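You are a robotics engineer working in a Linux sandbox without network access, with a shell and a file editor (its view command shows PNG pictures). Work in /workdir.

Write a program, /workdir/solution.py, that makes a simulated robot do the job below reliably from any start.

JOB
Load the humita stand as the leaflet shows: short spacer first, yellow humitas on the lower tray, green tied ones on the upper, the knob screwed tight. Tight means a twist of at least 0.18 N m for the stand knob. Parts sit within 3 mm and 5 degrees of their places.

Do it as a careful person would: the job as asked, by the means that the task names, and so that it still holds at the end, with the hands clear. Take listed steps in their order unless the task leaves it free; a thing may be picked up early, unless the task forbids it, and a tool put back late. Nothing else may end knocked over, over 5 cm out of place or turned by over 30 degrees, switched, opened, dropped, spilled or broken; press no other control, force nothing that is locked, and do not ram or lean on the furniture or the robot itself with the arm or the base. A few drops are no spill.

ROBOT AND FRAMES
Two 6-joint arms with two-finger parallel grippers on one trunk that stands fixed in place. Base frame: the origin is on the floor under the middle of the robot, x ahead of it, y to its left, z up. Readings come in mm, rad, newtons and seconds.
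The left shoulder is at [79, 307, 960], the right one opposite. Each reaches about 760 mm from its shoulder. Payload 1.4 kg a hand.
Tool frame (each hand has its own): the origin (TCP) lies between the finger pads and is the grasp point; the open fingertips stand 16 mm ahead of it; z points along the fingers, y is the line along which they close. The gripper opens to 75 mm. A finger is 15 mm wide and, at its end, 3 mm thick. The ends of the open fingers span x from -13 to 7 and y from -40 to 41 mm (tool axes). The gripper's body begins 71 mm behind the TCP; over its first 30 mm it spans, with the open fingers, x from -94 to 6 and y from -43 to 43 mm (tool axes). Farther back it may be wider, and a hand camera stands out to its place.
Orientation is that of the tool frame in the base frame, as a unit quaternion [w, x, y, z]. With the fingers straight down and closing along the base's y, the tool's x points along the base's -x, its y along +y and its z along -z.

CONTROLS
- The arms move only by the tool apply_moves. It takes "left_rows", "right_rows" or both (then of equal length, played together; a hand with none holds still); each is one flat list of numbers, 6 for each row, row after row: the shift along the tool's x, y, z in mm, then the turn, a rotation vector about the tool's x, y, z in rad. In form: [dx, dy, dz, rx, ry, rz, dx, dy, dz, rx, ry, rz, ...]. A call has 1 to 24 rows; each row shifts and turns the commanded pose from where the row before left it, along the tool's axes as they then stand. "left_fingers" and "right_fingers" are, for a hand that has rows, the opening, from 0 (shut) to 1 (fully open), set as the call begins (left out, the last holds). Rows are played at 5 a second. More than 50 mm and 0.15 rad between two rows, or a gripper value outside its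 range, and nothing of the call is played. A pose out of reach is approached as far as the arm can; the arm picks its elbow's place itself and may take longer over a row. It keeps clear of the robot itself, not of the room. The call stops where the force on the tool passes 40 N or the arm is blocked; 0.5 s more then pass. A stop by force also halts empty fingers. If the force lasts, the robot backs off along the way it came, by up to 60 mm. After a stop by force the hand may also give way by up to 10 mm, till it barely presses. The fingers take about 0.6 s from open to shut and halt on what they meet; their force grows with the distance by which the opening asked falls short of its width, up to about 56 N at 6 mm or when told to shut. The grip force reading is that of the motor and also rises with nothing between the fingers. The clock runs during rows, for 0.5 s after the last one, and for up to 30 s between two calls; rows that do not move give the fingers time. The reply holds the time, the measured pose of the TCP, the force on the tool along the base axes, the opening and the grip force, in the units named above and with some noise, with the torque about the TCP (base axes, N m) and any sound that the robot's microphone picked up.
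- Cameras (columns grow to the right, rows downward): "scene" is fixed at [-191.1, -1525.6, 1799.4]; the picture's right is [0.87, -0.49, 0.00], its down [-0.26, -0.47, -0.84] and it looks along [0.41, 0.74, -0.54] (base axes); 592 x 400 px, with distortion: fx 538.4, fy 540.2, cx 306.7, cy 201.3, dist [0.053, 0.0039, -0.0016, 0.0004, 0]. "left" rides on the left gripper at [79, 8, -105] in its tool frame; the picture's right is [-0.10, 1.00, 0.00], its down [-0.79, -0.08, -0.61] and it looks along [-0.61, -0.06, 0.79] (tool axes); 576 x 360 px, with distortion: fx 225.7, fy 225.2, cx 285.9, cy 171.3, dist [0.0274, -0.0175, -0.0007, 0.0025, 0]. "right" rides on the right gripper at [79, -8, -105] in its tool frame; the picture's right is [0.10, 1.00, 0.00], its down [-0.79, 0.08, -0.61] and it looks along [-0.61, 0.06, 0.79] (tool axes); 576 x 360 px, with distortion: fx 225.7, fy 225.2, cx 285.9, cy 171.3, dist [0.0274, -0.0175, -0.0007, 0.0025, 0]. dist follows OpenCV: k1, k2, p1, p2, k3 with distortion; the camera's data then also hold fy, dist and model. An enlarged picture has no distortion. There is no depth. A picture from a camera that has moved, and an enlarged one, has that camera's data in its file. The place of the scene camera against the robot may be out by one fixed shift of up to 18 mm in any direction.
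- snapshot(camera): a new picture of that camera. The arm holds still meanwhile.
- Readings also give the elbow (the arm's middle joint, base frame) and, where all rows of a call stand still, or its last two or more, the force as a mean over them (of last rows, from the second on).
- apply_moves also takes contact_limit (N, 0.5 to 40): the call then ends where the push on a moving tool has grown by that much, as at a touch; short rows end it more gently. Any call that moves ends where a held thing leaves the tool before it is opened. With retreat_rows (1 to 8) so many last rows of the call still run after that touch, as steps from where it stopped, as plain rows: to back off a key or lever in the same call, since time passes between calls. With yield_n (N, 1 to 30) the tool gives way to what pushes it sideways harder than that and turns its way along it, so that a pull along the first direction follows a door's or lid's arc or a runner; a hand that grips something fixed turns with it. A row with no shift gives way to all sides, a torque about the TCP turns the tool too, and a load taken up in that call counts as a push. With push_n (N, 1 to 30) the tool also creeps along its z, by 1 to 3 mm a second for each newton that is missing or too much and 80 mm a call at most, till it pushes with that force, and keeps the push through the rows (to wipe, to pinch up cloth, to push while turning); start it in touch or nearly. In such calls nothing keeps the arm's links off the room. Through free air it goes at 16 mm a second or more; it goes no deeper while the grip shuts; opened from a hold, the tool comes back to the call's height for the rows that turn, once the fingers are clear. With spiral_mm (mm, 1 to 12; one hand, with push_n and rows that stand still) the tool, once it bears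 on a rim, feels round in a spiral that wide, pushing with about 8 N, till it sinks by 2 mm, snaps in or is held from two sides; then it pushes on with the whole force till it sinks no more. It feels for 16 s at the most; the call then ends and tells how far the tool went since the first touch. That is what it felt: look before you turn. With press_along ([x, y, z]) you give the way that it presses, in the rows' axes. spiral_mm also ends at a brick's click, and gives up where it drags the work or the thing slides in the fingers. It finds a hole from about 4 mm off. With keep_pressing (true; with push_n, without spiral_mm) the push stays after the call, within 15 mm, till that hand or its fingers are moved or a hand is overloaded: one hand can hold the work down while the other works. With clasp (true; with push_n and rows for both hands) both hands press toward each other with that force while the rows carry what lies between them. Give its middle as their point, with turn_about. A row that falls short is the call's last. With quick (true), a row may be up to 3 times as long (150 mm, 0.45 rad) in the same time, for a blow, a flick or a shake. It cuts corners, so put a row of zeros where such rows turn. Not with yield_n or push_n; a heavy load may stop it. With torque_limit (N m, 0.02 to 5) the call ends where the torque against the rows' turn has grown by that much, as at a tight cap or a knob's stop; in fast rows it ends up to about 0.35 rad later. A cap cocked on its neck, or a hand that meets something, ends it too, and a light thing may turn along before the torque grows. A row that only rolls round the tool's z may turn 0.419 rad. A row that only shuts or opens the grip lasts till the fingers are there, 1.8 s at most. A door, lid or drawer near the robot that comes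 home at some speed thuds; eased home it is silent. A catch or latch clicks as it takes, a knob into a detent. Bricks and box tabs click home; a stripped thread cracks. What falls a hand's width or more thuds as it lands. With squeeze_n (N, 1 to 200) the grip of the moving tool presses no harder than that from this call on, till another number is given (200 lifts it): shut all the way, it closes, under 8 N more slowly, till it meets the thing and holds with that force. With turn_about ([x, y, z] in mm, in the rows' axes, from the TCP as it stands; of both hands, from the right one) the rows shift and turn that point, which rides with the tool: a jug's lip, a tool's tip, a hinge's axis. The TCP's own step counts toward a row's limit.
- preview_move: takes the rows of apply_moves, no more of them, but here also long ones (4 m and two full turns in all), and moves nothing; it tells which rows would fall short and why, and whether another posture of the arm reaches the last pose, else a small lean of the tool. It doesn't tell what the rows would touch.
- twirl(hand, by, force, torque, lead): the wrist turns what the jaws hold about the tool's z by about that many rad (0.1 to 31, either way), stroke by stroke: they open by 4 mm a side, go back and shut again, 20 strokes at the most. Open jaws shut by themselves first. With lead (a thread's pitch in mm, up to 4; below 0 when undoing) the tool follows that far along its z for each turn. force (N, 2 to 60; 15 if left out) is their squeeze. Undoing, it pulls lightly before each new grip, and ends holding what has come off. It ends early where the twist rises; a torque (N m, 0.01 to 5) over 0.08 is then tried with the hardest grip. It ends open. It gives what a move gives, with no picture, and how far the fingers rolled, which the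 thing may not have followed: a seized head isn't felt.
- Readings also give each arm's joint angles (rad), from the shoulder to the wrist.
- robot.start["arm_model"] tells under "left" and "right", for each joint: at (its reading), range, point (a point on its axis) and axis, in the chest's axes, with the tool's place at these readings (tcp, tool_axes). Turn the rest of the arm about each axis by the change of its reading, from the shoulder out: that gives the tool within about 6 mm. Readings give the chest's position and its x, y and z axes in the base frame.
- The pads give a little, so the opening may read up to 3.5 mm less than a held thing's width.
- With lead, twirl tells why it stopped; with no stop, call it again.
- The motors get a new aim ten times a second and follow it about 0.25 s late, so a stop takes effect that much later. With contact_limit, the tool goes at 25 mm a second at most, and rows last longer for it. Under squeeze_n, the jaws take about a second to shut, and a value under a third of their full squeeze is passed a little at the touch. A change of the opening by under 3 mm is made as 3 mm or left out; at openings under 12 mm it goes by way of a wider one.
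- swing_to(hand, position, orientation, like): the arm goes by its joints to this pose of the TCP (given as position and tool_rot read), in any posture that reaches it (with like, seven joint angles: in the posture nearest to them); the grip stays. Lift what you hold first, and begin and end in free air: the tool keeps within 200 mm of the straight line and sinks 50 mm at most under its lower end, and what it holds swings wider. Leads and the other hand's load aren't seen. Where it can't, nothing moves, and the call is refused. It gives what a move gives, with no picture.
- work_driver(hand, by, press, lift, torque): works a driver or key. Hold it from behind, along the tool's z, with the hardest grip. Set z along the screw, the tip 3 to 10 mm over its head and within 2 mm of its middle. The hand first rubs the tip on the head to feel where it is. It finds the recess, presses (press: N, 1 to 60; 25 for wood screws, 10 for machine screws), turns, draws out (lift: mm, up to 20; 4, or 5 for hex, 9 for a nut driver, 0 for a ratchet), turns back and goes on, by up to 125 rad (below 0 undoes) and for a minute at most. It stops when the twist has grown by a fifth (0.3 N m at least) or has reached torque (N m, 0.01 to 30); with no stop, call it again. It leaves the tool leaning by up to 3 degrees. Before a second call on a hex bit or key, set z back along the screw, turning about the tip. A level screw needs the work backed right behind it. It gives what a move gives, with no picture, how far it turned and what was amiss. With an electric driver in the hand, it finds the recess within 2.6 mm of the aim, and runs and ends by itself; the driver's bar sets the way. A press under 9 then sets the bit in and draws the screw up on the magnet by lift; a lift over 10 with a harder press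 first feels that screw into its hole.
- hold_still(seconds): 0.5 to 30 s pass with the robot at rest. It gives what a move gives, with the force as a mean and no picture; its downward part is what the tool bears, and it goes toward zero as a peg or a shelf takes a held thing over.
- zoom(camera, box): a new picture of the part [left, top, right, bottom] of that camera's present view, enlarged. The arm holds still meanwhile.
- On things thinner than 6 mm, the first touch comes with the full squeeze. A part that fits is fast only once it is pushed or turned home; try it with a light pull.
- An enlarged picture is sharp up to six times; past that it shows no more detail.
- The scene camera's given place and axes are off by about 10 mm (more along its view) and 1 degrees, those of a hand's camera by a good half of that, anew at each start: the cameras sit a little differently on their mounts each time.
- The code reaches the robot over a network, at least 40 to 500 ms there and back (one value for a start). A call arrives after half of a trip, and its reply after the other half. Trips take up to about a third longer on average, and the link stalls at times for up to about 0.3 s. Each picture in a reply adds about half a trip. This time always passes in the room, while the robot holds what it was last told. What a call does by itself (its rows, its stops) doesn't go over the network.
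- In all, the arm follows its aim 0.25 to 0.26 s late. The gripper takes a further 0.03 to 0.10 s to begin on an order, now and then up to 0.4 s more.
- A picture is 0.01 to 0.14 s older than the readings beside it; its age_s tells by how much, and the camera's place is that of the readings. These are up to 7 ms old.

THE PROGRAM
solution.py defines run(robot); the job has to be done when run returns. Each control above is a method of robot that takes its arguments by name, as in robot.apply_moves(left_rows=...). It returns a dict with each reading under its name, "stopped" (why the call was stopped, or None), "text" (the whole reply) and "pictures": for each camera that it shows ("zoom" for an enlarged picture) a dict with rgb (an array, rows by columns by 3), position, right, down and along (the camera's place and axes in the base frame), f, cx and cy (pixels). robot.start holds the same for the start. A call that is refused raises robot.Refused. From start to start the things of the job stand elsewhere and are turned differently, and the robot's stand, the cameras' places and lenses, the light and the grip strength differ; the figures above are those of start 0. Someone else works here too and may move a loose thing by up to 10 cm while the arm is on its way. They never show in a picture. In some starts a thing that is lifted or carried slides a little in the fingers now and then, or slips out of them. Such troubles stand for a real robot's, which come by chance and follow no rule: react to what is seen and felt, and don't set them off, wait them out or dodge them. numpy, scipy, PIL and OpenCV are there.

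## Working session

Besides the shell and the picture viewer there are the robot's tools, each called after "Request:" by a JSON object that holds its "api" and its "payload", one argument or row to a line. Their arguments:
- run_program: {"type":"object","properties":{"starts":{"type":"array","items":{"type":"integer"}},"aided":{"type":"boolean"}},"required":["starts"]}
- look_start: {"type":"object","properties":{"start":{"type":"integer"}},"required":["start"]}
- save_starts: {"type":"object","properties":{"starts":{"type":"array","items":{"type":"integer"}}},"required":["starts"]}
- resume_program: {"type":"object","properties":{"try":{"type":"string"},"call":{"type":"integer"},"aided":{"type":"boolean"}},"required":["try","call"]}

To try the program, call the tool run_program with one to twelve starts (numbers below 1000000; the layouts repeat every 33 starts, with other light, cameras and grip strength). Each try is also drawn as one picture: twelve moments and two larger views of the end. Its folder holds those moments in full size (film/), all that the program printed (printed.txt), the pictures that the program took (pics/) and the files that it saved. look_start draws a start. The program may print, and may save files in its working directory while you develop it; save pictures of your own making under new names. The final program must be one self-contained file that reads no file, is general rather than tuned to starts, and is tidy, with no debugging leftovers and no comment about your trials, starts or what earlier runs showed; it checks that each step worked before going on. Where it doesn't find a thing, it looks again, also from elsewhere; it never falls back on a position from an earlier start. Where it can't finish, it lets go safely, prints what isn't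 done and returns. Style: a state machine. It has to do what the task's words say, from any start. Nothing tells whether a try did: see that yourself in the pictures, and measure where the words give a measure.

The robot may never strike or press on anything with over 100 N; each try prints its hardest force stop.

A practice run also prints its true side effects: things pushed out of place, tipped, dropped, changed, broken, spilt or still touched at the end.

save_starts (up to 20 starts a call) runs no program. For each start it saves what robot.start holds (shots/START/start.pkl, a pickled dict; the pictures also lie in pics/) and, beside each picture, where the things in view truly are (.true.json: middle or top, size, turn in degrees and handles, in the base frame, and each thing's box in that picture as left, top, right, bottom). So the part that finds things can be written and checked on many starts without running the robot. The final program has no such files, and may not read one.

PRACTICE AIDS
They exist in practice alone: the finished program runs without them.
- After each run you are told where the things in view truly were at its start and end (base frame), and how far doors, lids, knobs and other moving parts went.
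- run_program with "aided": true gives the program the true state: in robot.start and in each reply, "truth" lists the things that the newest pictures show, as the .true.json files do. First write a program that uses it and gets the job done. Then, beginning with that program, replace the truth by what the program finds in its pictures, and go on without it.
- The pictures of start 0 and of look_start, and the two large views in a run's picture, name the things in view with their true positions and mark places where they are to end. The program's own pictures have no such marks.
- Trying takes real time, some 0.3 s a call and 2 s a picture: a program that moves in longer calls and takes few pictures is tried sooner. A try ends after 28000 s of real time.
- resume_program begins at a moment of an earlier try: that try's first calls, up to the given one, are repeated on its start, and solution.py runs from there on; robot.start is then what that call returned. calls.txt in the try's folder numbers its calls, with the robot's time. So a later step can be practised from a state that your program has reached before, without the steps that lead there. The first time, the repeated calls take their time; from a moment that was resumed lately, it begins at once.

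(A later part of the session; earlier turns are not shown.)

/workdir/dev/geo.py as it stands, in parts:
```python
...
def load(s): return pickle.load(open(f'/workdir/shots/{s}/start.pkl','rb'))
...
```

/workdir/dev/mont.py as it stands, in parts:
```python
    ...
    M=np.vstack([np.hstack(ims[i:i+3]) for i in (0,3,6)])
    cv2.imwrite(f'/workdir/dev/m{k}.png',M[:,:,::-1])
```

```bash
mkdir -p /workdir/src; cd /workdir/src; cat > p1_geometry.py <<'E'
"""Load the humita stand: short spacer, tray, yellow humitas, long spacer, tray, green humitas, knob.

Lengths are in mm, angles in rad, forces in N. Poses are 4 x 4 matrices in the base frame.
"""
import itertools

import cv2
import numpy as np
from scipy.optimize import least_squares
from scipy.spatial import cKDTree
from scipy.spatial.transform import Rotation

# ---------------------------------------------------------------- poses

deg = np.radians
norm = np.linalg.norm
UP = np.array([0.0, 0.0, 1.0])


def pose(position=(0, 0, 0), turn=(0, 0, 0)):
    """Pose from a position and a rotation vector."""
    T = np.eye(4)
    T[:3, :3] = cv2.Rodrigues(np.array(turn, float))[0]
    T[:3, 3] = position
    return T


def shift(x=0.0, y=0.0, z=0.0):
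    T = np.zeros(np.broadcast(x, y, z).shape + (4, 4)) + np.eye(4)
    T[..., 0, 3], T[..., 1, 3], T[..., 2, 3] = x, y, z
    return T


def spin(axis, angle):
    """Turn about the x (0), y (1) or z (2) axis; the angle may be an array."""
    T = np.zeros(np.shape(angle) + (4, 4)) + np.eye(4)
    i, j = (axis + 1) % 3, (axis + 2) % 3
    T[..., i, i] = T[..., j, j] = np.cos(angle)
    T[..., j, i] = np.sin(angle)
    T[..., i, j] = -np.sin(angle)
    return T


def inv(T):
    return np.linalg.inv(T)


def apply(T, points):
    return np.asarray(points, float) @ np.swapaxes(T[..., :3, :3], -1, -2) + (
        T[..., None, :3, 3] if T.ndim > 2 else T[:3, 3])


def turn_of(T):
    return Rotation.from_matrix(T[..., :3, :3]).as_rotvec()


def yaw_of(T):
    return np.arctan2(T[..., 1, 0] - T[..., 0, 1], T[..., 0, 0] + T[..., 1, 1])


def tilt_of(T):
    return np.arccos(np.clip(T[..., 2, 2], -1, 1))


def upright(x, y, z, yaw=0.0):
    return shift(x, y, z) @ spin(2, yaw)


def pointing(azimuth, tilt):
    """Tool orientation: fingers down, leaning by tilt toward the azimuth, closing level."""
    return spin(2, azimuth) @ spin(1, np.pi - np.asarray(tilt))


def wrap(angle, period=2 * np.pi):
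    return (angle + period / 2) % period - period / 2


def ring(radius, z=0.0, count=48):
    a = np.arange(count) * 2 * np.pi / count
    return np.c_[radius * np.cos(a), radius * np.sin(a), np.full(count, z)]


def grid(*axes):
    """All combinations of the axes' values, as one flat array for each axis."""
    return [g.ravel() for g in np.meshgrid(*axes, indexing='ij')]


# ---------------------------------------------------------------- kinematics
# Joints: azimuth, shoulder, elbow, wrist pitch, wrist yaw, roll; the same signs on both arms.

SIGN = {'left': 1, 'right': -1}
UPPER, FORE, WRIST, ELBOW_BEND = 264.0, 252.25, 74.0, 0.24
WRIST_IN_TOOL = np.array([-44.04, 0.0, -166.3])
Q_MIN = np.array([-2.0, -1.2, 0.55, -1.5, -1.45, -2.02])
Q_MAX = np.array([2.0, 1.95, 2.8, 1.5, 1.45, 2.02])


def shoulder(side):
    return np.array([60.0, 300.0 * SIGN[side], 960.0])


def chain(side, q):
    """Frames of the six joints and of the tool."""
    q = np.moveaxis(np.asarray(q, float), -1, 0)
    frames = [shift(*shoulder(side)) @ spin(2, q[0])]
    frames.append(frames[-1] @ shift(x=20) @ spin(1, q[1]))
    frames.append(frames[-1] @ shift(z=UPPER) @ spin(1, q[2] - ELBOW_BEND))
    frames.append(frames[-1] @ shift(z=FORE) @ spin(1, q[3] + ELBOW_BEND))
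    frames.append(frames[-1] @ shift(z=WRIST) @ spin(0, q[4]))
    frames.append(frames[-1] @ spin(2, q[5]))
    return frames + [frames[-1] @ shift(*-WRIST_IN_TOOL)]


def forward(side, q):
    return chain(side, q)[-1]


def inverse(side, T):
    """Joints for a tool pose; a pose beyond reach gives an elbow angle below its range."""
    w = T[..., :3, 3] + T[..., :3, :3] @ WRIST_IN_TOOL - shoulder(side)
    azimuth = np.arctan2(w[..., 1], w[..., 0])
    M = spin(2, -azimuth) @ T
    pitch = np.arctan2(M[..., 0, 2], M[..., 2, 2]) % (2 * np.pi)
    r = np.hypot(w[..., 0], w[..., 1]) - 20 - WRIST * np.sin(pitch)
    z = w[..., 2] - WRIST * np.cos(pitch)
    c = (r * r + z * z - UPPER ** 2 - FORE ** 2) / (2 * UPPER * FORE)
    bend = np.where(c > 1, 1 - c - 1.0, np.arccos(np.clip(c, -1, 1)))
    lift = np.arctan2(r, z) - np.arctan2(FORE * np.sin(bend), UPPER + FORE * np.cos(bend))
    return np.stack([azimuth, lift, bend + ELBOW_BEND, pitch - lift - bend - ELBOW_BEND,
                     -np.arcsin(np.clip(M[..., 1, 2], -1, 1)), np.arctan2(M[..., 1, 0], M[..., 1, 1])], -1)


def jacobian(side, q, point=(0, 0, 0)):
    """Shift (rows 0-2) of a point of the tool, and turn (rows 3-5), for each joint's motion."""
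    frames = chain(side, q)
    tip = frames[-1][..., :3, :3] @ np.array(point, float) + frames[-1][..., :3, 3]
    axes = [F[..., :3, k] for F, k in zip(frames, (2, 1, 1, 1, 0, 2))]
    return np.stack([np.concatenate([np.cross(a, tip - F[..., :3, 3]), a], -1)
                     for F, a in zip(frames, axes)], -1)


def joint_room(q):
    """Least distance of the joints from the ends of their ranges."""
    return np.minimum(q - Q_MIN, Q_MAX - q).min(-1)


E
cat > p2_arm.py <<'E'
# ---------------------------------------------------------------- the arm's true pose

CAMERA_MOUNT = {'left': pose((79.3, 7.7, -104.2), (-0.496, -0.548, 1.602)),
                'right': pose((79.1, -7.7, -104.0), (-0.533, -0.484, 1.4155))}
STIFFNESS = np.array([80, 80, 80, 10, 10, 10.0])                 # N m / rad
FRICTION = np.array([5, 21, 15, 11, 11, 10]) * 1e-3              # lag of a moving joint
BACKLASH = np.array([2.7, 1.5, 0.8, 1.4, 1.8, 0.9]) * 1e-3
MID_POSTURE = np.array([0, 0.7, 1.3, 0.9, 0, 0])


class Calibration:
    """How the true tool and camera poses follow from an arm's joint readings."""

    PARTS = dict(base_turn=[0.015] * 3, base_shift=[15.0] * 3, mount_turn=[0.012] * 3,
                 mount_shift=[4.0] * 3, offset=[1e-4] + [0.045] * 5, gain=[0.005] * 5 + [0.001],
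                 sag=[1e-6, 0.001, 0.001, 0.01, 0.01, 0.003], backlash=[0.0005] * 6)
    SPREAD = np.concatenate(list(PARTS.values()))

    def __init__(self, side, x=None):
        self.side = side
        self.x = np.zeros(len(self.SPREAD)) if x is None else x
        ends = np.cumsum([len(v) for v in self.PARTS.values()])
        self.part = dict(zip(self.PARTS, np.split(self.x * self.SPREAD, ends[:-1])))
        centre = shoulder(side) + (400, 0, -150)
        self.base = pose(centre + self.part['base_shift'], self.part['base_turn']) @ shift(*-centre)
        self.mount = pose(self.part['mount_shift'], self.part['mount_turn']) @ CAMERA_MOUNT[side]

    def torque(self, q):
        """Rough torque of the arm's own weight at each joint."""
        hand = -0.009 * jacobian(self.side, q, (-34, 0, -96))[..., 2, :]
        fore = 2.5 * np.sin(q[..., 1] + q[..., 2] - ELBOW_BEND)
        hand[..., 1] += fore + 6.2 * np.sin(q[..., 1])
        hand[..., 2] += fore
        return hand

    def error(self, q, torque, play):
        p = self.part
        return (p['offset'] + p['gain'] * (q - MID_POSTURE) + p['sag'] * torque
                - (BACKLASH + p['backlash']) * play)

    def tool(self, q, play=0.0, torque=None):
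        torque = self.torque(q) if torque is None else torque
        return self.base @ forward(self.side, q + self.error(q, torque, play))

    def joints(self, T, play=0.0):
        """Joint readings at which the tool truly has pose T."""
        true = inverse(self.side, inv(self.base) @ T)
        q = true - self.part['offset']
        return true - self.error(q, self.torque(q), play)


# ---------------------------------------------------------------- moving an arm

class Trouble(Exception):
    """A step did not work out as it should."""


class Arm:
    """Joint-space control of one soft arm, with its friction and the sag under a load made good."""

    def __init__(self, robot, side):
        self.robot, self.side = robot, side
        self.cal = Calibration(side)
        self.q = None
        self.play = np.zeros(6)             # where each joint sits in its backlash, -1 to 1
        self.weight = 0.0                   # of what the hand holds
        self.held = None
        self.opening = 75.0
        self.read(robot.start)
        self.command = self.q.copy()
        self.bias = np.zeros(6)             # lag beyond the friction, as last seen

    def read(self, reply):
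        side, s = self.side, SIGN[self.side]
        j = reply[side + '_joint angles']
        q = np.array([-s * j[0], j[1], j[3], j[4], -s * (j[5] - np.pi / 2), -s * j[6]])
        J = jacobian(side, q)[:3]
        miss = reply[side + '_position'] - forward(side, q)[:3, 3]
        q += J.T @ np.linalg.solve(J @ J.T + 200.0 ** 2 * np.eye(3), miss)
        if self.q is not None:
            self.play = np.clip(self.play + (q - self.q) / np.maximum(BACKLASH, 0.002), -1, 1)
        self.q = q
        self.force = np.array(reply[side + '_contact_force'])
        self.moment = np.array(reply[side + '_moment'])
        self.width = reply[side + '_gripper_width']
        self.clock = reply['clock']

    @property
    def tool(self):
        return self.cal.tool(self.q, self.play)

    def sag(self, q):
        return self.weight * 1e-3 * jacobian(self.side, q)[..., 2, :] / STIFFNESS

    @property
    def lag(self):
        """How far the command is ahead of the joints, beyond what the load explains."""
        return self.command - self.q - self.sag(self.q)

    def anchor(self):
        """Give the arm an absolute aim, so that the commanded pose is known from here on."""
        T = forward(self.side, self.q)
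        x, y, z, w = Rotation.from_matrix(T[:3, :3]).as_quat()
        self.command = self.q.copy()
        self.read(self.robot.swing_to(hand=self.side, position=T[:3, 3].tolist(),
                                      orientation=[float(w), float(x), float(y), float(z)]))

    def send(self, commands, wait=0, opening=None, **options):
        """Play joint commands as rows. Returns why the robot stopped, or None."""
        steps = []
        for q in commands:
            before = steps[-1] if steps else self.command
            move = inv(forward(self.side, before)) @ forward(self.side, q)
            count = int(max(norm(move[:3, 3]) / 44, norm(turn_of(move)) / 0.135)) + 1
            steps += [before + (q - before) * k / count for k in range(1, count + 1)]
        steps += [steps[-1] if steps else self.command] * wait
        if opening is not None:
            self.opening = opening
            options[self.side + '_fingers'] = float(np.clip(opening / 75, 0, 1))
        for part in np.array_split(steps, (len(steps) + 23) // 24):
            poses = forward(self.side, np.vstack([self.command, part]))
            moves = inv(poses[:-1]) @ poses[1:]
            rows = np.round(np.c_[moves[:, :3, 3], turn_of(moves)], 7)
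            reply = self.robot.apply_moves(**{self.side + '_rows': rows.ravel().tolist()}, **options)
            self.read(reply)
            self.command = part[-1]
            if reply['stopped']:
                self.command = self.q.copy()
                return reply['stopped']
        return None

    def follow(self, waypoints, speed=170.0, wait=0, **options):
        """Move through joint waypoints, starting and ending gently."""
        path = np.vstack([self.q, waypoints])
        fine = np.vstack([np.linspace(a, b, 12, endpoint=False) for a, b in zip(path, path[1:])] + [path[-1]])
        length = np.r_[0, np.cumsum(np.maximum(norm(np.diff(forward(self.side, fine)[:, :3, 3], axis=0), axis=1),
                                               norm(np.diff(fine, axis=0), axis=1) * 200) + 1e-6)]
        count = int(length[-1] / (speed / 5)) + 1
        weights = np.ones(count + 2 * (count > 1))
        weights[0], weights[-1] = 0.6, 0.25
        weights[-2:-1] = 0.6
        marks = np.cumsum(weights) / weights.sum() * length[-1]
        rows = np.stack([np.interp(marks, length, fine[:, j]) for j in range(6)], -1)
        lead, anchor, commands = self.lag, self.q.copy(), []
        for q in rows:
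            moved = np.abs(q - anchor) > 0.0015
            lead = np.where(moved, self.bias + 0.85 * FRICTION * np.sign(q - anchor), lead)
            anchor = np.where(moved, q, anchor)
            commands.append(anchor + lead + self.sag(q))
        return self.send(commands, wait, **options)

    def line(self, T, step=12.0):
        """Joint waypoints along the straight line from the present tool pose to T."""
        start = self.tool
        turn, way = turn_of(inv(start) @ T), T[:3, 3] - start[:3, 3]
        count = int(max(norm(way) / step, norm(turn) / 0.1)) + 1
        poses = np.array([shift(*way * k / count) @ start @ pose(turn=turn * k / count) for k in range(1, count + 1)])
        q = self.cal.joints(poses, self.play)
        heading = np.clip(self.play + (q - self.q) / np.maximum(2 * BACKLASH, 0.004), -1, 1)
        return self.cal.joints(poses, heading)

    def glide(self, T, speed=60.0, wait=0, **options):
        """Move the tool in a straight line."""
        path = self.line(T)
        if joint_room(path).min() < -0.1:
            raise Trouble('a pose is out of reach')
        return self.follow(path, speed, wait, **options)

    def settle(self, T, level=0.5, height=1.5, turn=deg(0.6), point=(0, 0, 0), tries=8):
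        """Correct the tool's pose till a point of it is within the tolerances. True on success."""
        scale = 1 / np.array([level, level, height, turn, turn, turn])
        boost = np.zeros(6)
        for attempt in range(tries + 1):
            now = self.tool
            miss = np.r_[apply(T, point) - apply(now, point), turn_of(T @ inv(now))] * scale
            if max(norm(miss[:2]), abs(miss[2]), norm(miss[3:])) < 1:
                return True
            if attempt == tries:
                return False
            J = jacobian(self.side, self.q, point) * scale[:, None]
            lag, before = self.lag, self.q.copy()
            step = self.best_step(J, miss, lag)
            way = np.sign(step)
            slack = np.maximum(0, way * (self.bias - lag) + 0.8 * FRICTION)
            step += way * BACKLASH * (1 - way * self.play)
            self.send([self.command + step + way * (slack + boost)], wait=1)
            stuck = (way != 0) & (way * (self.q - before) < 0.3 * np.abs(step))
            boost = np.where(stuck, boost + 0.08 * FRICTION, 0)
            moving = (way != 0) & (way * (self.q - before) > 0.0015)
            self.bias += 0.5 * moving * (self.lag - way * FRICTION * 0.9 - self.bias)
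        return False

    def best_step(self, J, miss, lag):
        """Joint step that promises the least miss, given that each joint that moves is a little off."""
        best, best_cost = np.zeros(6), np.inf
        for use in itertools.product((False, True), repeat=6):
            use = np.array(use)
            if not use.any():
                continue
            step = np.zeros(6)
            step[use] = np.linalg.lstsq(J[:, use], miss, rcond=None)[0]
            doubt = np.where(step * (lag - self.bias) > 0, 0.0013, 0.001 + 0.1 * FRICTION) * use
            cost = norm(J @ step - miss) ** 2 + norm(J * doubt) ** 2
            if cost < best_cost:
                best, best_cost = step, cost
        return best

    def rest(self, rows=2, **options):
        return self.send([], rows, **options)


E
cat > p3_views.py <<'E'
# ---------------------------------------------------------------- pictures

HAND_PICTURE = (576, 360)


class View:
    """One undistorted picture, with the arm's state when it was taken."""

    def __init__(self, picture, arm=None):
        self.rgb = np.asarray(picture['rgb'])
        self.f, self.centre = picture['f'], np.array([picture['cx'], picture['cy']])
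        self.size = np.array(self.rgb.shape[1::-1])
        self.arm = arm
        self.given = shift(*picture['position'])
        U, _, V = np.linalg.svd(np.array([picture['right'], picture['down'], picture['along']]).T)
        self.given[:3, :3] = U @ V
        if arm:
            self.q = inverse(arm.side, self.given @ inv(CAMERA_MOUNT[arm.side]))
            self.play = np.clip(arm.play + (self.q - arm.q) / 0.004, -1, 1)
            self.width = arm.width
        self.update()

    def update(self):
        """Take over the arm's newest calibration."""
        if self.arm:
            self.tool = self.arm.cal.tool(self.q, self.play)
            self.camera = self.tool @ self.arm.cal.mount
        else:
            self.camera = self.given
        self.eye = self.camera[:3, 3]

    def depth(self, points):
        return (np.asarray(points, float) - self.eye) @ self.camera[:3, 2]

    def project(self, points):
        p = (np.asarray(points, float) - self.eye) @ self.camera[:3, :3]
        return self.centre + self.f * p[..., :2] / np.maximum(p[..., 2:], 1.0)

    def ray(self, pixels):
        p = (np.asarray(pixels, float) - self.centre) / self.f
        return np.concatenate([p, np.ones_like(p[..., :1])], -1) @ self.camera[:3, :3].T

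    def inside(self, pixels, margin=1):
        return ((pixels >= margin) & (pixels <= self.size - 1 - margin)).all(-1)

    def flatten(self, image, plane, xs, ys, fill=0):
        """The image as it lies on the z = 0 plane of a pose; rows are ys, columns xs."""
        X, Y = np.meshgrid(xs, ys)
        uv = self.project(apply(plane, np.stack([X, Y, 0 * X], -1))).astype('f4')
        return cv2.remap(image, uv[..., 0], uv[..., 1], cv2.INTER_LINEAR, borderValue=fill)


def photograph(arm, points=None):
    """A picture from the hand's camera, enlarged round the given points."""
    size = np.array(HAND_PICTURE)
    centre, half = size / 2, size / 2
    if points is not None:
        lens = arm.robot.start['pictures'][arm.side]
        p = apply(inv(arm.tool @ arm.cal.mount), points)
        uv = np.clip(lens['f'] * p[:, :2] / np.maximum(p[:, 2:], 1) + (lens['cx'], lens['cy']), 0, size)
        half = size / 2 * np.clip((np.ptp(uv, axis=0) / size).max(), 1 / 6, 1)
        centre = np.clip((uv.min(0) + uv.max(0)) / 2, half, size - half)
    box = np.round(np.r_[centre - half, centre + half]).astype(int)
    return View(arm.robot.zoom(camera=arm.side, box=box.tolist())['pictures']['zoom'], arm)


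# ---------------------------------------------------------------- the trays' holes as a marker

TABLE = 740.0
TRAY_FLOOR = 2.0
HOLES = np.vstack([ring(12.0 * k, TRAY_FLOOR, n) for k, n in enumerate((12, 16, 24, 28, 36, 40, 48, 56), 2)])
HOLE_RADIUS = norm(HOLES[:, :2], axis=1)


def dark_spots(view, plane):
    """Centres of small dark spots on a plane, and a map of the nearness to one (1 mm a cell)."""
    cell, blur = 0.5, 3.0
    axis = np.arange(-175, 175, cell)
    grey = view.flatten(view.rgb.astype('f4').mean(2), plane, axis, axis)
    smooth = cv2.GaussianBlur(np.log(grey + 8), (0, 0), blur)
    xx, yy, xy = (cv2.Sobel(smooth, cv2.CV_32F, *order) / 4 for order in ((2, 0), (0, 2), (1, 1)))
    pit = ((xx + yy) / 2 - np.hypot((xx - yy) / 2, xy)) * blur ** 2
    peaks = (pit == cv2.dilate(pit, np.ones((9, 9)))) & (pit > 0.05)
    peaks[[0, -1]] = peaks[:, [0, -1]] = False
    y, x = np.nonzero(peaks)

    def between(a, b, c):
        return np.clip(0.5 * (a - c) / (a - 2 * b + c - 1e-9), -1, 1)

    spots = np.c_[axis[x] + cell * between(pit[y, x - 1], pit[y, x], pit[y, x + 1]),
                  axis[y] + cell * between(pit[y - 1, x], pit[y, x], pit[y + 1, x])]
    away = cv2.distanceTransform((~peaks).astype('u1'), cv2.DIST_L2, 5) * cell
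    return spots, np.exp(-(away[::2, ::2] / 2.2) ** 2)


def match_holes(spots, nearness, span, scales):
    """Pair the spots with the pattern of holes: (holes found, their spots, the homography)."""
    middle, guesses = len(nearness) // 2, []
    inner = HOLES[HOLE_RADIUS < (61 if len(scales) > 1 else 97), :2]
    for scale, yaw in zip(*grid(scales, deg(np.arange(-45, 45, 3 if len(scales) > 1 else 1.5)))):
        A = scale * spin(2, yaw)[:2, :2]
        votes = sum(nearness[y - span:y + span, x - span:x + span]
                    for x, y in np.round(inner @ A.T).astype(int) + middle)
        y, x = np.unravel_index(votes.argmax(), votes.shape)
        guesses.append((votes.max(), np.block([[A, np.array([[x - span], [y - span]])], [0, 0, 1]])))
    tree, best = cKDTree(spots), (np.zeros(0, int), None, None)
    for _, H in sorted(guesses, key=lambda g: -g[0])[:20]:
        for reach, tolerance in ((49, 4), (61, 3), (73, 3), (85, 2.5), (97, 2), (109, 1.5), (109, 1)):
            holes = HOLES[HOLE_RADIUS < reach, :2]
            away, index = tree.query(cv2.perspectiveTransform(holes[None], H)[0])
            found = np.nonzero(away < tolerance)[0]
            if len(found) < 14:
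                continue
            if reach < 70:
                H[:2] = np.linalg.lstsq(np.c_[holes[found], np.ones(len(found))], spots[index[found]], rcond=None)[0].T
            else:
                better = cv2.findHomography(holes[found], spots[index[found]])[0]
                H = H if better is None else better
        if len(found) > len(best[0]):
            best = (found, spots[index[found]], H)
    return best


def find_tray(view, guess, span=12, least=45):
    """A tray's pose from its holes, and how many were seen; its yaw is the one nearest the guess."""
    plane = guess @ shift(z=TRAY_FLOOR)
    spots, nearness = dark_spots(view, plane)
    if len(spots) < least:
        return None, 0
    found, seen, H = match_holes(spots, nearness, span, (0.93, 1, 1.07) if span > 20 else (1,))
    if len(found) < max(least, 0.4 * (norm(spots, axis=1) < 110).sum()):
        return None, 0
    rays = apply(inv(view.camera) @ plane, np.c_[seen, np.zeros(len(seen))])
    start = guess @ upright(H[0, 2], H[1, 2], 0, np.arctan2(H[1, 0] - H[0, 1], H[0, 0] + H[1, 1]))

    def misses(x):
        p = apply(inv(view.camera) @ start @ pose(x[:3], x[3:] / 100), HOLES[found])
        return (p[:, :2] - rays[:, :2] / rays[:, 2:] * p[:, 2:]).ravel()

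    fit = least_squares(misses, np.zeros(6), loss='soft_l1', f_scale=0.1)
    if np.median(np.abs(fit.fun)) > 0.22:
        return None, 0
    return start @ pose(fit.x[:3], fit.x[3:] / 100), len(found)


class Calibrator:
    """Fits both arms' calibrations, and the poses of trays at rest, to the sightings of those trays."""

    def __init__(self, arms):
        self.arms = arms
        self.markers = []       # [pose, whether it lies flat on the table]
        self.sightings = []     # (view, marker's index, its pose in the camera's frame, holes seen)

    def add_marker(self, T, on_table):
        self.markers.append([upright(*T[:2, 3], TABLE, yaw_of(T)) if on_table else T, on_table])
        return len(self.markers) - 1

    def add(self, view, marker, T, count):
        self.sightings.append((view, marker, inv(view.camera) @ T, count))

    def solve(self):
        """Returns the misses of the sightings, in units of what is usual."""
        size, groups = len(Calibration.SPREAD), []
        for arm in self.arms:
            own = [s for s in self.sightings if s[0].arm is arm]
            if own:
                q, seen = np.array([s[0].q for s in own]), np.array([s[2] for s in own])
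                doubt = np.sqrt(1 + (norm(seen[:, :3, 3], axis=1) / 400) ** 4 + 40 / np.array([s[3] for s in own]))
                groups.append((arm, q, np.array([s[0].play for s in own]), arm.cal.torque(q),
                               [s[1] for s in own], seen, doubt))
        free = np.array([(1, 1, 0, 0, 0, 1) if flat else (1,) * 6 for _, flat in self.markers])

        def markers(x):
            moves = x[size * len(groups):].reshape(-1, 6) * free
            return np.array([T @ pose(m[:3], m[3:] / 200) for (T, _), m in zip(self.markers, moves)])

        def misses(x):
            back, parts = inv(markers(x)), []
            for k, (arm, q, play, torque, index, seen, doubt) in enumerate(groups):
                cal = Calibration(arm.side, x[k * size:(k + 1) * size])
                D = back[index] @ cal.tool(q, play, torque) @ cal.mount @ seen
                turn = np.c_[D[:, 2, 1] - D[:, 1, 2], D[:, 0, 2] - D[:, 2, 0], D[:, 1, 0] - D[:, 0, 1]] / 2
                parts.append(np.c_[D[:, :3, 3] / 0.35, turn / 0.0012] / doubt[:, None])
            return np.vstack(parts)

        def cost(x):
            return np.r_[(misses(x) * trust[:, None]).ravel(), x[:size * len(groups)], x[size * len(groups):] * 1e-3]

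        x = np.concatenate([g[0].cal.x for g in groups] + [np.zeros(free.size)])
        trust = np.ones(len(self.sightings))
        for _ in range(3):
            r = cost(x)
            J = np.array([cost(x + 1e-4 * e) - r for e in np.eye(len(x))]).T / 1e-4
            x = x - np.linalg.lstsq(J, r, rcond=None)[0]
            trust = 1 / np.sqrt(1 + (misses(x) ** 2).mean(1) / 6)
        left = misses(x)
        for marker, T in zip(self.markers, markers(x)):
            marker[0] = T
        for k, group in enumerate(groups):
            group[0].cal = Calibration(group[0].side, x[k * size:(k + 1) * size])
        return left


E
cd ..; cat > dev/e5.py <<'E'
import pickle,time
np.set_printoptions(precision=2,suppress=True,linewidth=160)
def things(r,name): return [t for t in r['truth'] if t['name']==name]
def run(robot):
    rng=np.random.default_rng(1)
    A=Arm(robot,'right'); A.anchor(); print('anchor lag',A.lag*1e3)
    t0=time.time(); log=[]
    for n in range(24):
        while 1:
            T=shift(rng.uniform(300,540),rng.uniform(-520,-250),rng.uniform(850,920))@pointing(rng.uniform(-1.3,1.3),rng.uniform(0,.6))
            if joint_room(inverse('right',T))>.1 and joint_room(inverse('right',shift(z=-30)@T))>.1: break
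        s=A.follow([A.cal.joints(T)],wait=1)
        e0=A.tool[:3,3]-T[:3,3]; c=A.clock; l=A.lag*1e3
        ok=A.settle(T); e1=A.tool[:3,3]-T[:3,3]; c=A.clock-c
        T2=shift(z=-25)@T
        A.glide(T2,speed=30,wait=1); e2=A.tool[:3,3]-T2[:3,3]
        print(n,s,'arrive',e0,'settle',ok,round(c,1),e1,'down',e2,'bias',A.bias*1e3)
    print(time.time()-t0,A.clock)
    A.follow([A.cal.joints(shift(430,-330,900)@pointing(0,0))],wait=3)
    v=photograph(A); print(v.f,v.centre,v.size)
    sc=robot.start['pictures']['scene']; S=View(sc)
    for nm,R in (('side',pointing(0,0)),('front',pointing(1.57,0))):
      for op in (75,30):
        T=shift(400,-300,900)@R
        e=S.eye-(T[:3,3]+[0,0,100]); e/=norm(e)
        k=np.cross([0,-1,0],e); T=shift(400,-300,930)@pose(turn=k/norm(k)*np.arccos(-e[1]))@R
        q=A.cal.joints(T); print(q)
        A.follow([q],wait=4,opening=op)
        uv=S.project(apply(A.tool,[-10,0,-85]))
        z=robot.zoom(camera='scene',box=[int(max(0,uv[0]-110)),int(max(0,uv[1]-95)),int(uv[0]+110),int(uv[1]+95)])['pictures']['zoom']
        log.append((z,A.tool,A.q,op))
    pickle.dump(log,open('log.pkl','wb'))
E
cat src/p1* src/p2* src/p3* dev/e5.py > solution.py
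```

```text
(no output)
```

Request:
{"api": "run_program", "payload": {
  "starts": [10],
  "aided": true
}}

```text
start 10: the program ran to its end; ended at 278 s after 172 calls; force stops 0; side effects: none; picture: runs/009_start10/film.png
truly, at the start (base frame, mm): steamer stand foot middle [588.0, -37.0, 813.0], turned 40.0 degrees; short spacer middle [277.0, 64.0, 751.0], turned -133.0 degrees; steamer tray middle [572.0, 350.0, 755.0], turned -80.0 degrees; cheese humita middle [410.0, 125.0, 757.0], turned 154.0 degrees; cheese humita middle [335.0, 234.0, 758.0], turned 21.0 degrees; cheese humita middle [362.0, 334.0, 758.0], turned 2.0 degrees; cheese humita middle [358.0, 439.0, 758.0], turned 140.0 degrees; long spacer middle [301.0, 15.0, 758.0], turned -12.0 degrees; steamer tray middle [606.0, -323.0, 755.0], turned -173.0 degrees; sweet humita middle [365.0, -106.0, 758.0], turned 2.0 degrees; sweet humita middle [364.0, -184.0, 758.0], turned -5.0 degrees; sweet humita middle [321.0, -271.0, 758.0], turned -137.0 degrees; sweet humita middle [308.0, -396.0, 757.0], turned -86.0 degrees; stand knob middle [371.0, -13.0, 756.0], turned -12.0 degrees; sweet humita board middle [364.0, -223.0, 743.0], turned -91.0 degrees; cheese humita board middle [362.0, 295.0, 743.0], turned -90.0 degrees
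truly, at the end (base frame, mm): steamer stand foot middle [588.0, -37.0, 813.0], turned 40.0 degrees; short spacer middle [277.0, 64.0, 751.0], turned -133.0 degrees; steamer tray middle [572.0, 350.0, 755.0], turned -80.0 degrees; cheese humita middle [410.0, 125.0, 757.0], turned 154.0 degrees; cheese humita middle [335.0, 234.0, 758.0], turned 21.0 degrees; cheese humita middle [362.0, 334.0, 758.0], turned 2.0 degrees; cheese humita middle [358.0, 439.0, 758.0], turned 140.0 degrees; long spacer middle [301.0, 15.0, 758.0], turned -12.0 degrees; steamer tray middle [606.0, -323.0, 755.0], turned -173.0 degrees; sweet humita middle [365.0, -106.0, 758.0], turned 2.0 degrees; sweet humita middle [364.0, -184.0, 758.0], turned -5.0 degrees; sweet humita middle [321.0, -271.0, 758.0], turned -137.0 degrees; sweet humita middle [308.0, -396.0, 757.0], turned -86.0 degrees; stand knob middle [371.0, -13.0, 756.0], turned -12.0 degrees; sweet humita board middle [364.0, -223.0, 743.0], turned -91.0 degrees; cheese humita board middle [362.0, 295.0, 743.0], turned -90.0 degrees
2.2 [0.28 0.07 0.13] down [0.17 0.4  0.85] bias [ 4.01 -3.11 -0.23  0.05  2.09  1.7 ]
8 None arrive [ 1.47  3.98 -1.91] settle False 8.8 [-0.17  0.39 -0.58] down [ 0.29 -1.04  0.25] bias [ 1.38 -4.01 -0.23  1.39  1.72  1.  ]
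9 None arrive [-0.47 -3.73  1.82] settle False 8.7 [-0.03  0.68  0.6 ] down [2.56 1.35 2.74] bias [ 3.17 -1.79 -1.78 -2.2   3.74  3.77]
10 None arrive [-0.51 -1.9   0.89] settle True 6.6 [ 0.27 -0.42  0.45] down [ 0.23  0.87 -0.37] bias [ 7.72 -1.79 -1.78  1.5   3.89  6.86]
11 None arrive [ 0.17  4.31 -1.74] settle True 1.1 [-0.27 -0.22  0.35] down [ 0.34 -0.68  0.86] bias [ 3.16 -1.79 -0.72  1.5   0.55  4.73]
12 None arrive [-1.1  -2.55 -1.41] settle True 5.4 [-0.05  0.04 -1.4 ] down [ 1.17 -1.02  1.11] bias [ 3.18 -6.13 -0.72 -2.55  4.19  5.62]
13 None arrive [ 0.58 -1.77  1.19] settle True 2.1 [-0.21  0.35 -0.34] down [ 1.94 -0.45  0.98] bias [ 5.7  -6.13 -2.12 -2.55  6.66  2.94]
14 None arrive [ 2.83 -2.34  2.08] settle False 8.7 [ 1.05 -0.39  1.91] down [-0.43 -0.09 -1.51] bias [ 4.28 -4.5   0.37  0.59  1.09  4.94]
15 None arrive [-1.96  5.31 -1.52] settle False 8.9 [ 0.52 -0.13  0.22] down [ 0.57 -0.95  1.89] bias [-1.04 -3.34  0.26  1.39  3.13  1.81]
16 None arrive [ 2.21 -3.75  0.23] settle True 3.2 [-0.26  0.02  0.11] down [ 1.18 -0.43 -0.39] bias [ 2.17 -3.34  0.26 -1.99  2.77  1.81]
17 None arrive [ 1.6   2.2  -0.37] settle False 8.7 [0.37 0.72 0.13] down [ 2.97 -0.61  2.64] bias [ 2.17 -4.82  2.43 -5.75  2.32  0.91]
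18 None arrive [ 1.82  2.2  -2.06] settle False 8.7 [ 0.12 -0.18 -0.75] down [ 1.1  -1.32  1.85] bias [-0.6  -7.93  1.81 -1.82 -2.5  -4.05]
19 None arrive [-0.58 -2.29  0.4 ] settle True 3.2 [-0.22 -0.12 -0.1 ] down [ 1.23 -1.28  1.44] bias [-0.6  -6.5   1.81 -1.82  1.74 -4.1 ]
20 None arrive [ 1.06 -1.73 -1.15] settle True 4.3 [-0.04  0.46  0.32] down [ 0.98  0.23 -0.15] bias [ 2.62 -5.24  1.81  0.57  3.78  1.4 ]
21 None arrive [ 0.3   1.38 -0.86] settle True 4.3 [-0.32 -0.38 -0.25] down [ 0.71 -0.85  0.59] bias [-3.15 -5.24  1.81  0.57 -0.52 -6.02]
22 None arrive [ 0.07 -3.28 -0.43] settle False 8.7 [ 1.13 -0.6   0.17] down [ 0.46 -0.52 -0.89] bias [-0.17 -2.53 -0.01  1.14  2.81 -1.18]
23 None arrive [-1.38 -2.31 -2.04] settle True 2.1 [0.32 0.05 0.49] down [ 1.68 -0.01  1.89] bias [ 2.55 -2.53 -0.55  0.73  5.23  3.13]
221.4041075706482 262.1
213.4 [290.1 168.5] [576 358]
[0.26 0.55 1.45 1.3  0.62 0.25]
[0.26 0.55 1.45 1.3  0.62 0.25]
[ 0.38  0.48  1.68  1.23  0.59 -1.17]
[ 0.38  0.48  1.68  1.23  0.59 -1.17]
```

```bash
cd /workdir; head -4 runs/009_start10/printed.txt; cat > dev/lib.py <<'E'
import glob,pickle,sys,json,time
for _f in sorted(glob.glob('/workdir/src/p*.py')): exec(compile(open(_f).read(),_f,'exec'))
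np.set_printoptions(precision=2,suppress=True,linewidth=170)
def save(im,name='s.png'): cv2.imwrite('/workdir/dev/'+name,np.ascontiguousarray(im[:,:,::-1]))
def gridded(v,plane,xs,ys,cell,step=10,lab=2):
    im=v.flatten(v.rgb,plane,np.arange(*xs,cell),np.arange(*ys,cell)); ov=im.copy()
    for x in range(int(np.ceil(xs[0]/step))*step,xs[1],step):
        u=int(round((x-xs[0])/cell)); cv2.line(ov,(u,0),(u,im.shape[0]),(255,255,0) if x else (255,0,0),1)
        if x%(lab*step)==0: cv2.putText(im,str(x),(u+2,12),0,.4,(255,255,0),1); cv2.putText(ov,str(x),(u+2,12),0,.4,(255,255,0),1)
    for y in range(int(np.ceil(ys[0]/step))*step,ys[1],step):
        u=int(round((y-ys[0])/cell)); cv2.line(ov,(0,u),(im.shape[1],u),(255,255,0) if y else (255,0,0),1)
        if y%(lab*step)==0: cv2.putText(im,str(y),(2,u-2),0,.4,(255,255,0),1); cv2.putText(ov,str(y),(2,u-2),0,.4,(255,255,0),1)
    return cv2.addWeighted(im,.72,ov,.28,0)
E
cat > dev/a9.py <<'E'
from lib import *
L=pickle.load(open('../runs/009_start10/log.pkl','rb'))
out=[]
for i,(z,T,q,op) in enumerate(L):
    if i==1: continue
    v=View(z); v.rgb=(255*(v.rgb/255.)**.6).astype('u1')
    P=np.eye(4); P[:3,:3]=np.array([[1,0,0],[0,0,1],[0,-1,0]]).T if i<2 else np.array([[0,1,0],[0,0,1],[1,0,0]]).T
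    out.append(gridded(v,T@P,(-150,150),(-260,60),.5,20,1))
save(np.hstack(out))
E
cd dev; python3 a9.py
```

```text
anchor lag [ 0.9   0.01 -0.03 -0.04  0.06 -0.01]
0 None arrive [-0.24  0.92  0.65] settle True 1.1 [0.13 0.1  0.02] down [-0.77 -0.21 -0.29] bias [-0.74  0.    0.    0.   -0.85 -1.52]
1 None arrive [-1.14  1.94 -0.6 ] settle True 2.1 [ 0.2  -0.4   0.68] down [1.35 0.54 0.55] bias [-0.74  0.   -2.58  0.    1.08 -0.95]
2 None arrive [-0.63  1.44  0.35] settle True 1.1 [ 0.04 -0.31  0.13] down [ 1.53 -1.05  2.7 ] bias [-2.03  0.38 -3.71  0.   -1.52  0.64]
```

View /workdir/dev/s.png

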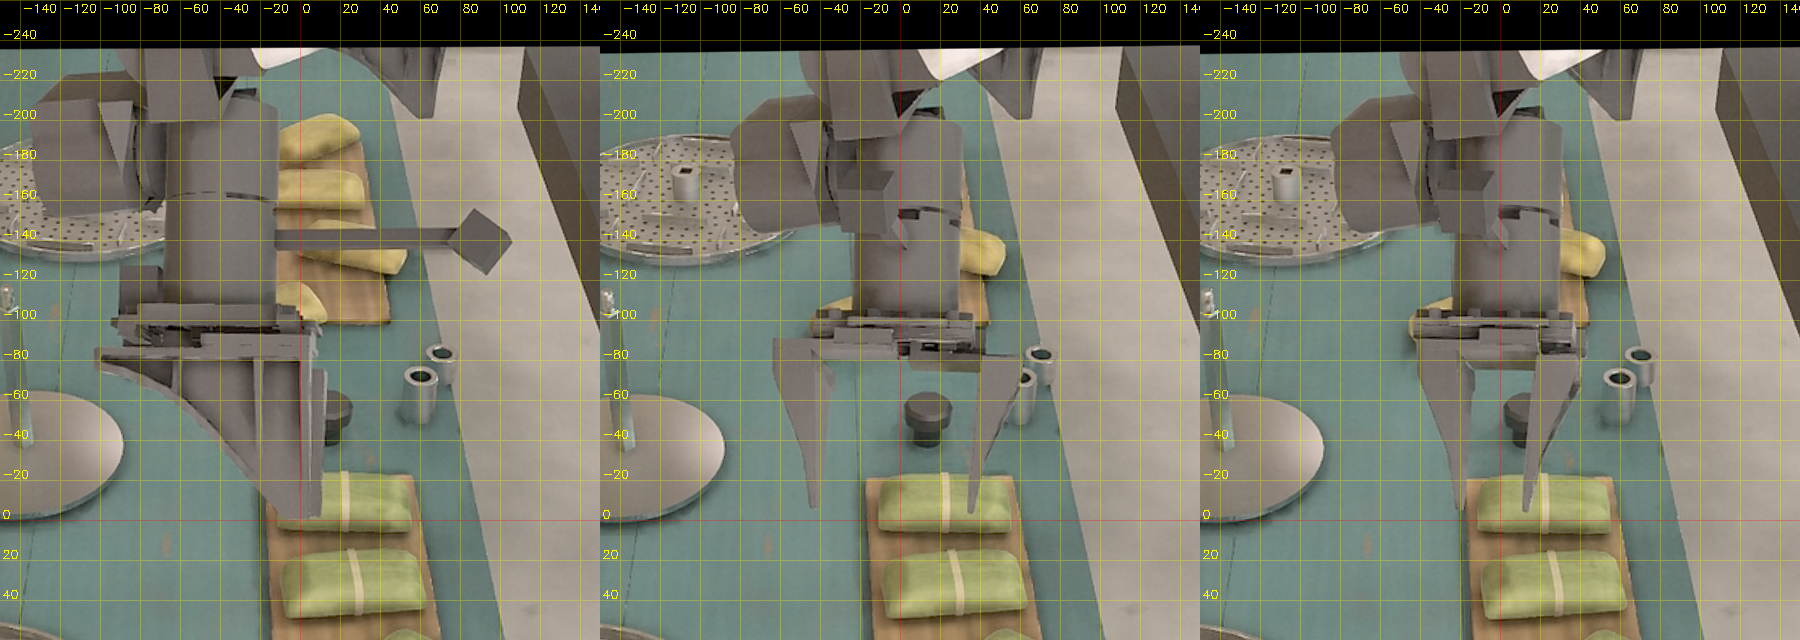

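```bash
cd /workdir; ls; ls src dev runs; cat src/p1_geometry.py
```

```text
dev
pics
runs
shots
solution.py
src
start0
dev:
a2.py
a3.py
a4.py
a5.py
a6.py
a7.py
a8.py
a9.py
base.py
cal.pkl
e1.py
e2.py
e3.py
e4.py
e5.py
geo.py
lib.py
m0.png
m1.png
mont.py
s.png
sheet.py
tp.py
tr.py

runs:
002_start1
004_start3
005_start22
006_start22
007_start22
007_start32
007_start55
008_start22
009_start10

src:
p1_geometry.py
p2_arm.py
p3_views.py
"""Load the humita stand: short spacer, tray, yellow humitas, long spacer, tray, green humitas, knob.

Lengths are in mm, angles in rad, forces in N. Poses are 4 x 4 matrices in the base frame.
"""
import itertools

import cv2
import numpy as np
from scipy.optimize import least_squares
from scipy.spatial import cKDTree
from scipy.spatial.transform import Rotation

# ---------------------------------------------------------------- poses

deg = np.radians
norm = np.linalg.norm
UP = np.array([0.0, 0.0, 1.0])


def pose(position=(0, 0, 0), turn=(0, 0, 0)):
    """Pose from a position and a rotation vector."""
    T = np.eye(4)
    T[:3, :3] = cv2.Rodrigues(np.array(turn, float))[0]
    T[:3, 3] = position
    return T


def shift(x=0.0, y=0.0, z=0.0):
    T = np.zeros(np.broadcast(x, y, z).shape + (4, 4)) + np.eye(4)
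    T[..., 0, 3], T[..., 1, 3], T[..., 2, 3] = x, y, z
    return T


def spin(axis, angle):
    """Turn about the x (0), y (1) or z (2) axis; the angle may be an array."""
    T = np.zeros(np.shape(angle) + (4, 4)) + np.eye(4)
    i, j = (axis + 1) % 3, (axis + 2) % 3
    T[..., i, i] = T[..., j, j] = np.cos(angle)
    T[..., j, i] = np.sin(angle)
    T[..., i, j] = -np.sin(angle)
    return T


def inv(T):
    return np.linalg.inv(T)


def apply(T, points):
    return np.asarray(points, float) @ np.swapaxes(T[..., :3, :3], -1, -2) + (
        T[..., None, :3, 3] if T.ndim > 2 else T[:3, 3])


def turn_of(T):
    return Rotation.from_matrix(T[..., :3, :3]).as_rotvec()


def yaw_of(T):
    return np.arctan2(T[..., 1, 0] - T[..., 0, 1], T[..., 0, 0] + T[..., 1, 1])


def tilt_of(T):
    return np.arccos(np.clip(T[..., 2, 2], -1, 1))


def upright(x, y, z, yaw=0.0):
    return shift(x, y, z) @ spin(2, yaw)


def pointing(azimuth, tilt):
    """Tool orientation: fingers down, leaning by tilt toward the azimuth, closing level."""
    return spin(2, azimuth) @ spin(1, np.pi - np.asarray(tilt))


def wrap(angle, period=2 * np.pi):
    return (angle + period / 2) % period - period / 2


def ring(radius, z=0.0, count=48):
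    a = np.arange(count) * 2 * np.pi / count
    return np.c_[radius * np.cos(a), radius * np.sin(a), np.full(count, z)]


def grid(*axes):
    """All combinations of the axes' values, as one flat array for each axis."""
    return [g.ravel() for g in np.meshgrid(*axes, indexing='ij')]


# ---------------------------------------------------------------- kinematics
# Joints: azimuth, shoulder, elbow, wrist pitch, wrist yaw, roll; the same signs on both arms.

SIGN = {'left': 1, 'right': -1}
UPPER, FORE, WRIST, ELBOW_BEND = 264.0, 252.25, 74.0, 0.24
WRIST_IN_TOOL = np.array([-44.04, 0.0, -166.3])
Q_MIN = np.array([-2.0, -1.2, 0.55, -1.5, -1.45, -2.02])
Q_MAX = np.array([2.0, 1.95, 2.8, 1.5, 1.45, 2.02])


def shoulder(side):
    return np.array([60.0, 300.0 * SIGN[side], 960.0])


def chain(side, q):
    """Frames of the six joints and of the tool."""
    q = np.moveaxis(np.asarray(q, float), -1, 0)
    frames = [shift(*shoulder(side)) @ spin(2, q[0])]
    frames.append(frames[-1] @ shift(x=20) @ spin(1, q[1]))
    frames.append(frames[-1] @ shift(z=UPPER) @ spin(1, q[2] - ELBOW_BEND))
    frames.append(frames[-1] @ shift(z=FORE) @ spin(1, q[3] + ELBOW_BEND))
    frames.append(frames[-1] @ shift(z=WRIST) @ spin(0, q[4]))
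    frames.append(frames[-1] @ spin(2, q[5]))
    return frames + [frames[-1] @ shift(*-WRIST_IN_TOOL)]


def forward(side, q):
    return chain(side, q)[-1]


def inverse(side, T):
    """Joints for a tool pose; a pose beyond reach gives an elbow angle below its range."""
    w = T[..., :3, 3] + T[..., :3, :3] @ WRIST_IN_TOOL - shoulder(side)
    azimuth = np.arctan2(w[..., 1], w[..., 0])
    M = spin(2, -azimuth) @ T
    pitch = np.arctan2(M[..., 0, 2], M[..., 2, 2]) % (2 * np.pi)
    r = np.hypot(w[..., 0], w[..., 1]) - 20 - WRIST * np.sin(pitch)
    z = w[..., 2] - WRIST * np.cos(pitch)
    c = (r * r + z * z - UPPER ** 2 - FORE ** 2) / (2 * UPPER * FORE)
    bend = np.where(c > 1, 1 - c - 1.0, np.arccos(np.clip(c, -1, 1)))
    lift = np.arctan2(r, z) - np.arctan2(FORE * np.sin(bend), UPPER + FORE * np.cos(bend))
    return np.stack([azimuth, lift, bend + ELBOW_BEND, pitch - lift - bend - ELBOW_BEND,
                     -np.arcsin(np.clip(M[..., 1, 2], -1, 1)), np.arctan2(M[..., 1, 0], M[..., 1, 1])], -1)


def jacobian(side, q, point=(0, 0, 0)):
    """Shift (rows 0-2) of a point of the tool, and turn (rows 3-5), for each joint's motion."""
    frames = chain(side, q)
    tip = frames[-1][..., :3, :3] @ np.array(point, float) + frames[-1][..., :3, 3]
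    axes = [F[..., :3, k] for F, k in zip(frames, (2, 1, 1, 1, 0, 2))]
    return np.stack([np.concatenate([np.cross(a, tip - F[..., :3, 3]), a], -1)
                     for F, a in zip(frames, axes)], -1)


def joint_room(q):
    """Least distance of the joints from the ends of their ranges."""
    return np.minimum(q - Q_MIN, Q_MAX - q).min(-1)
```

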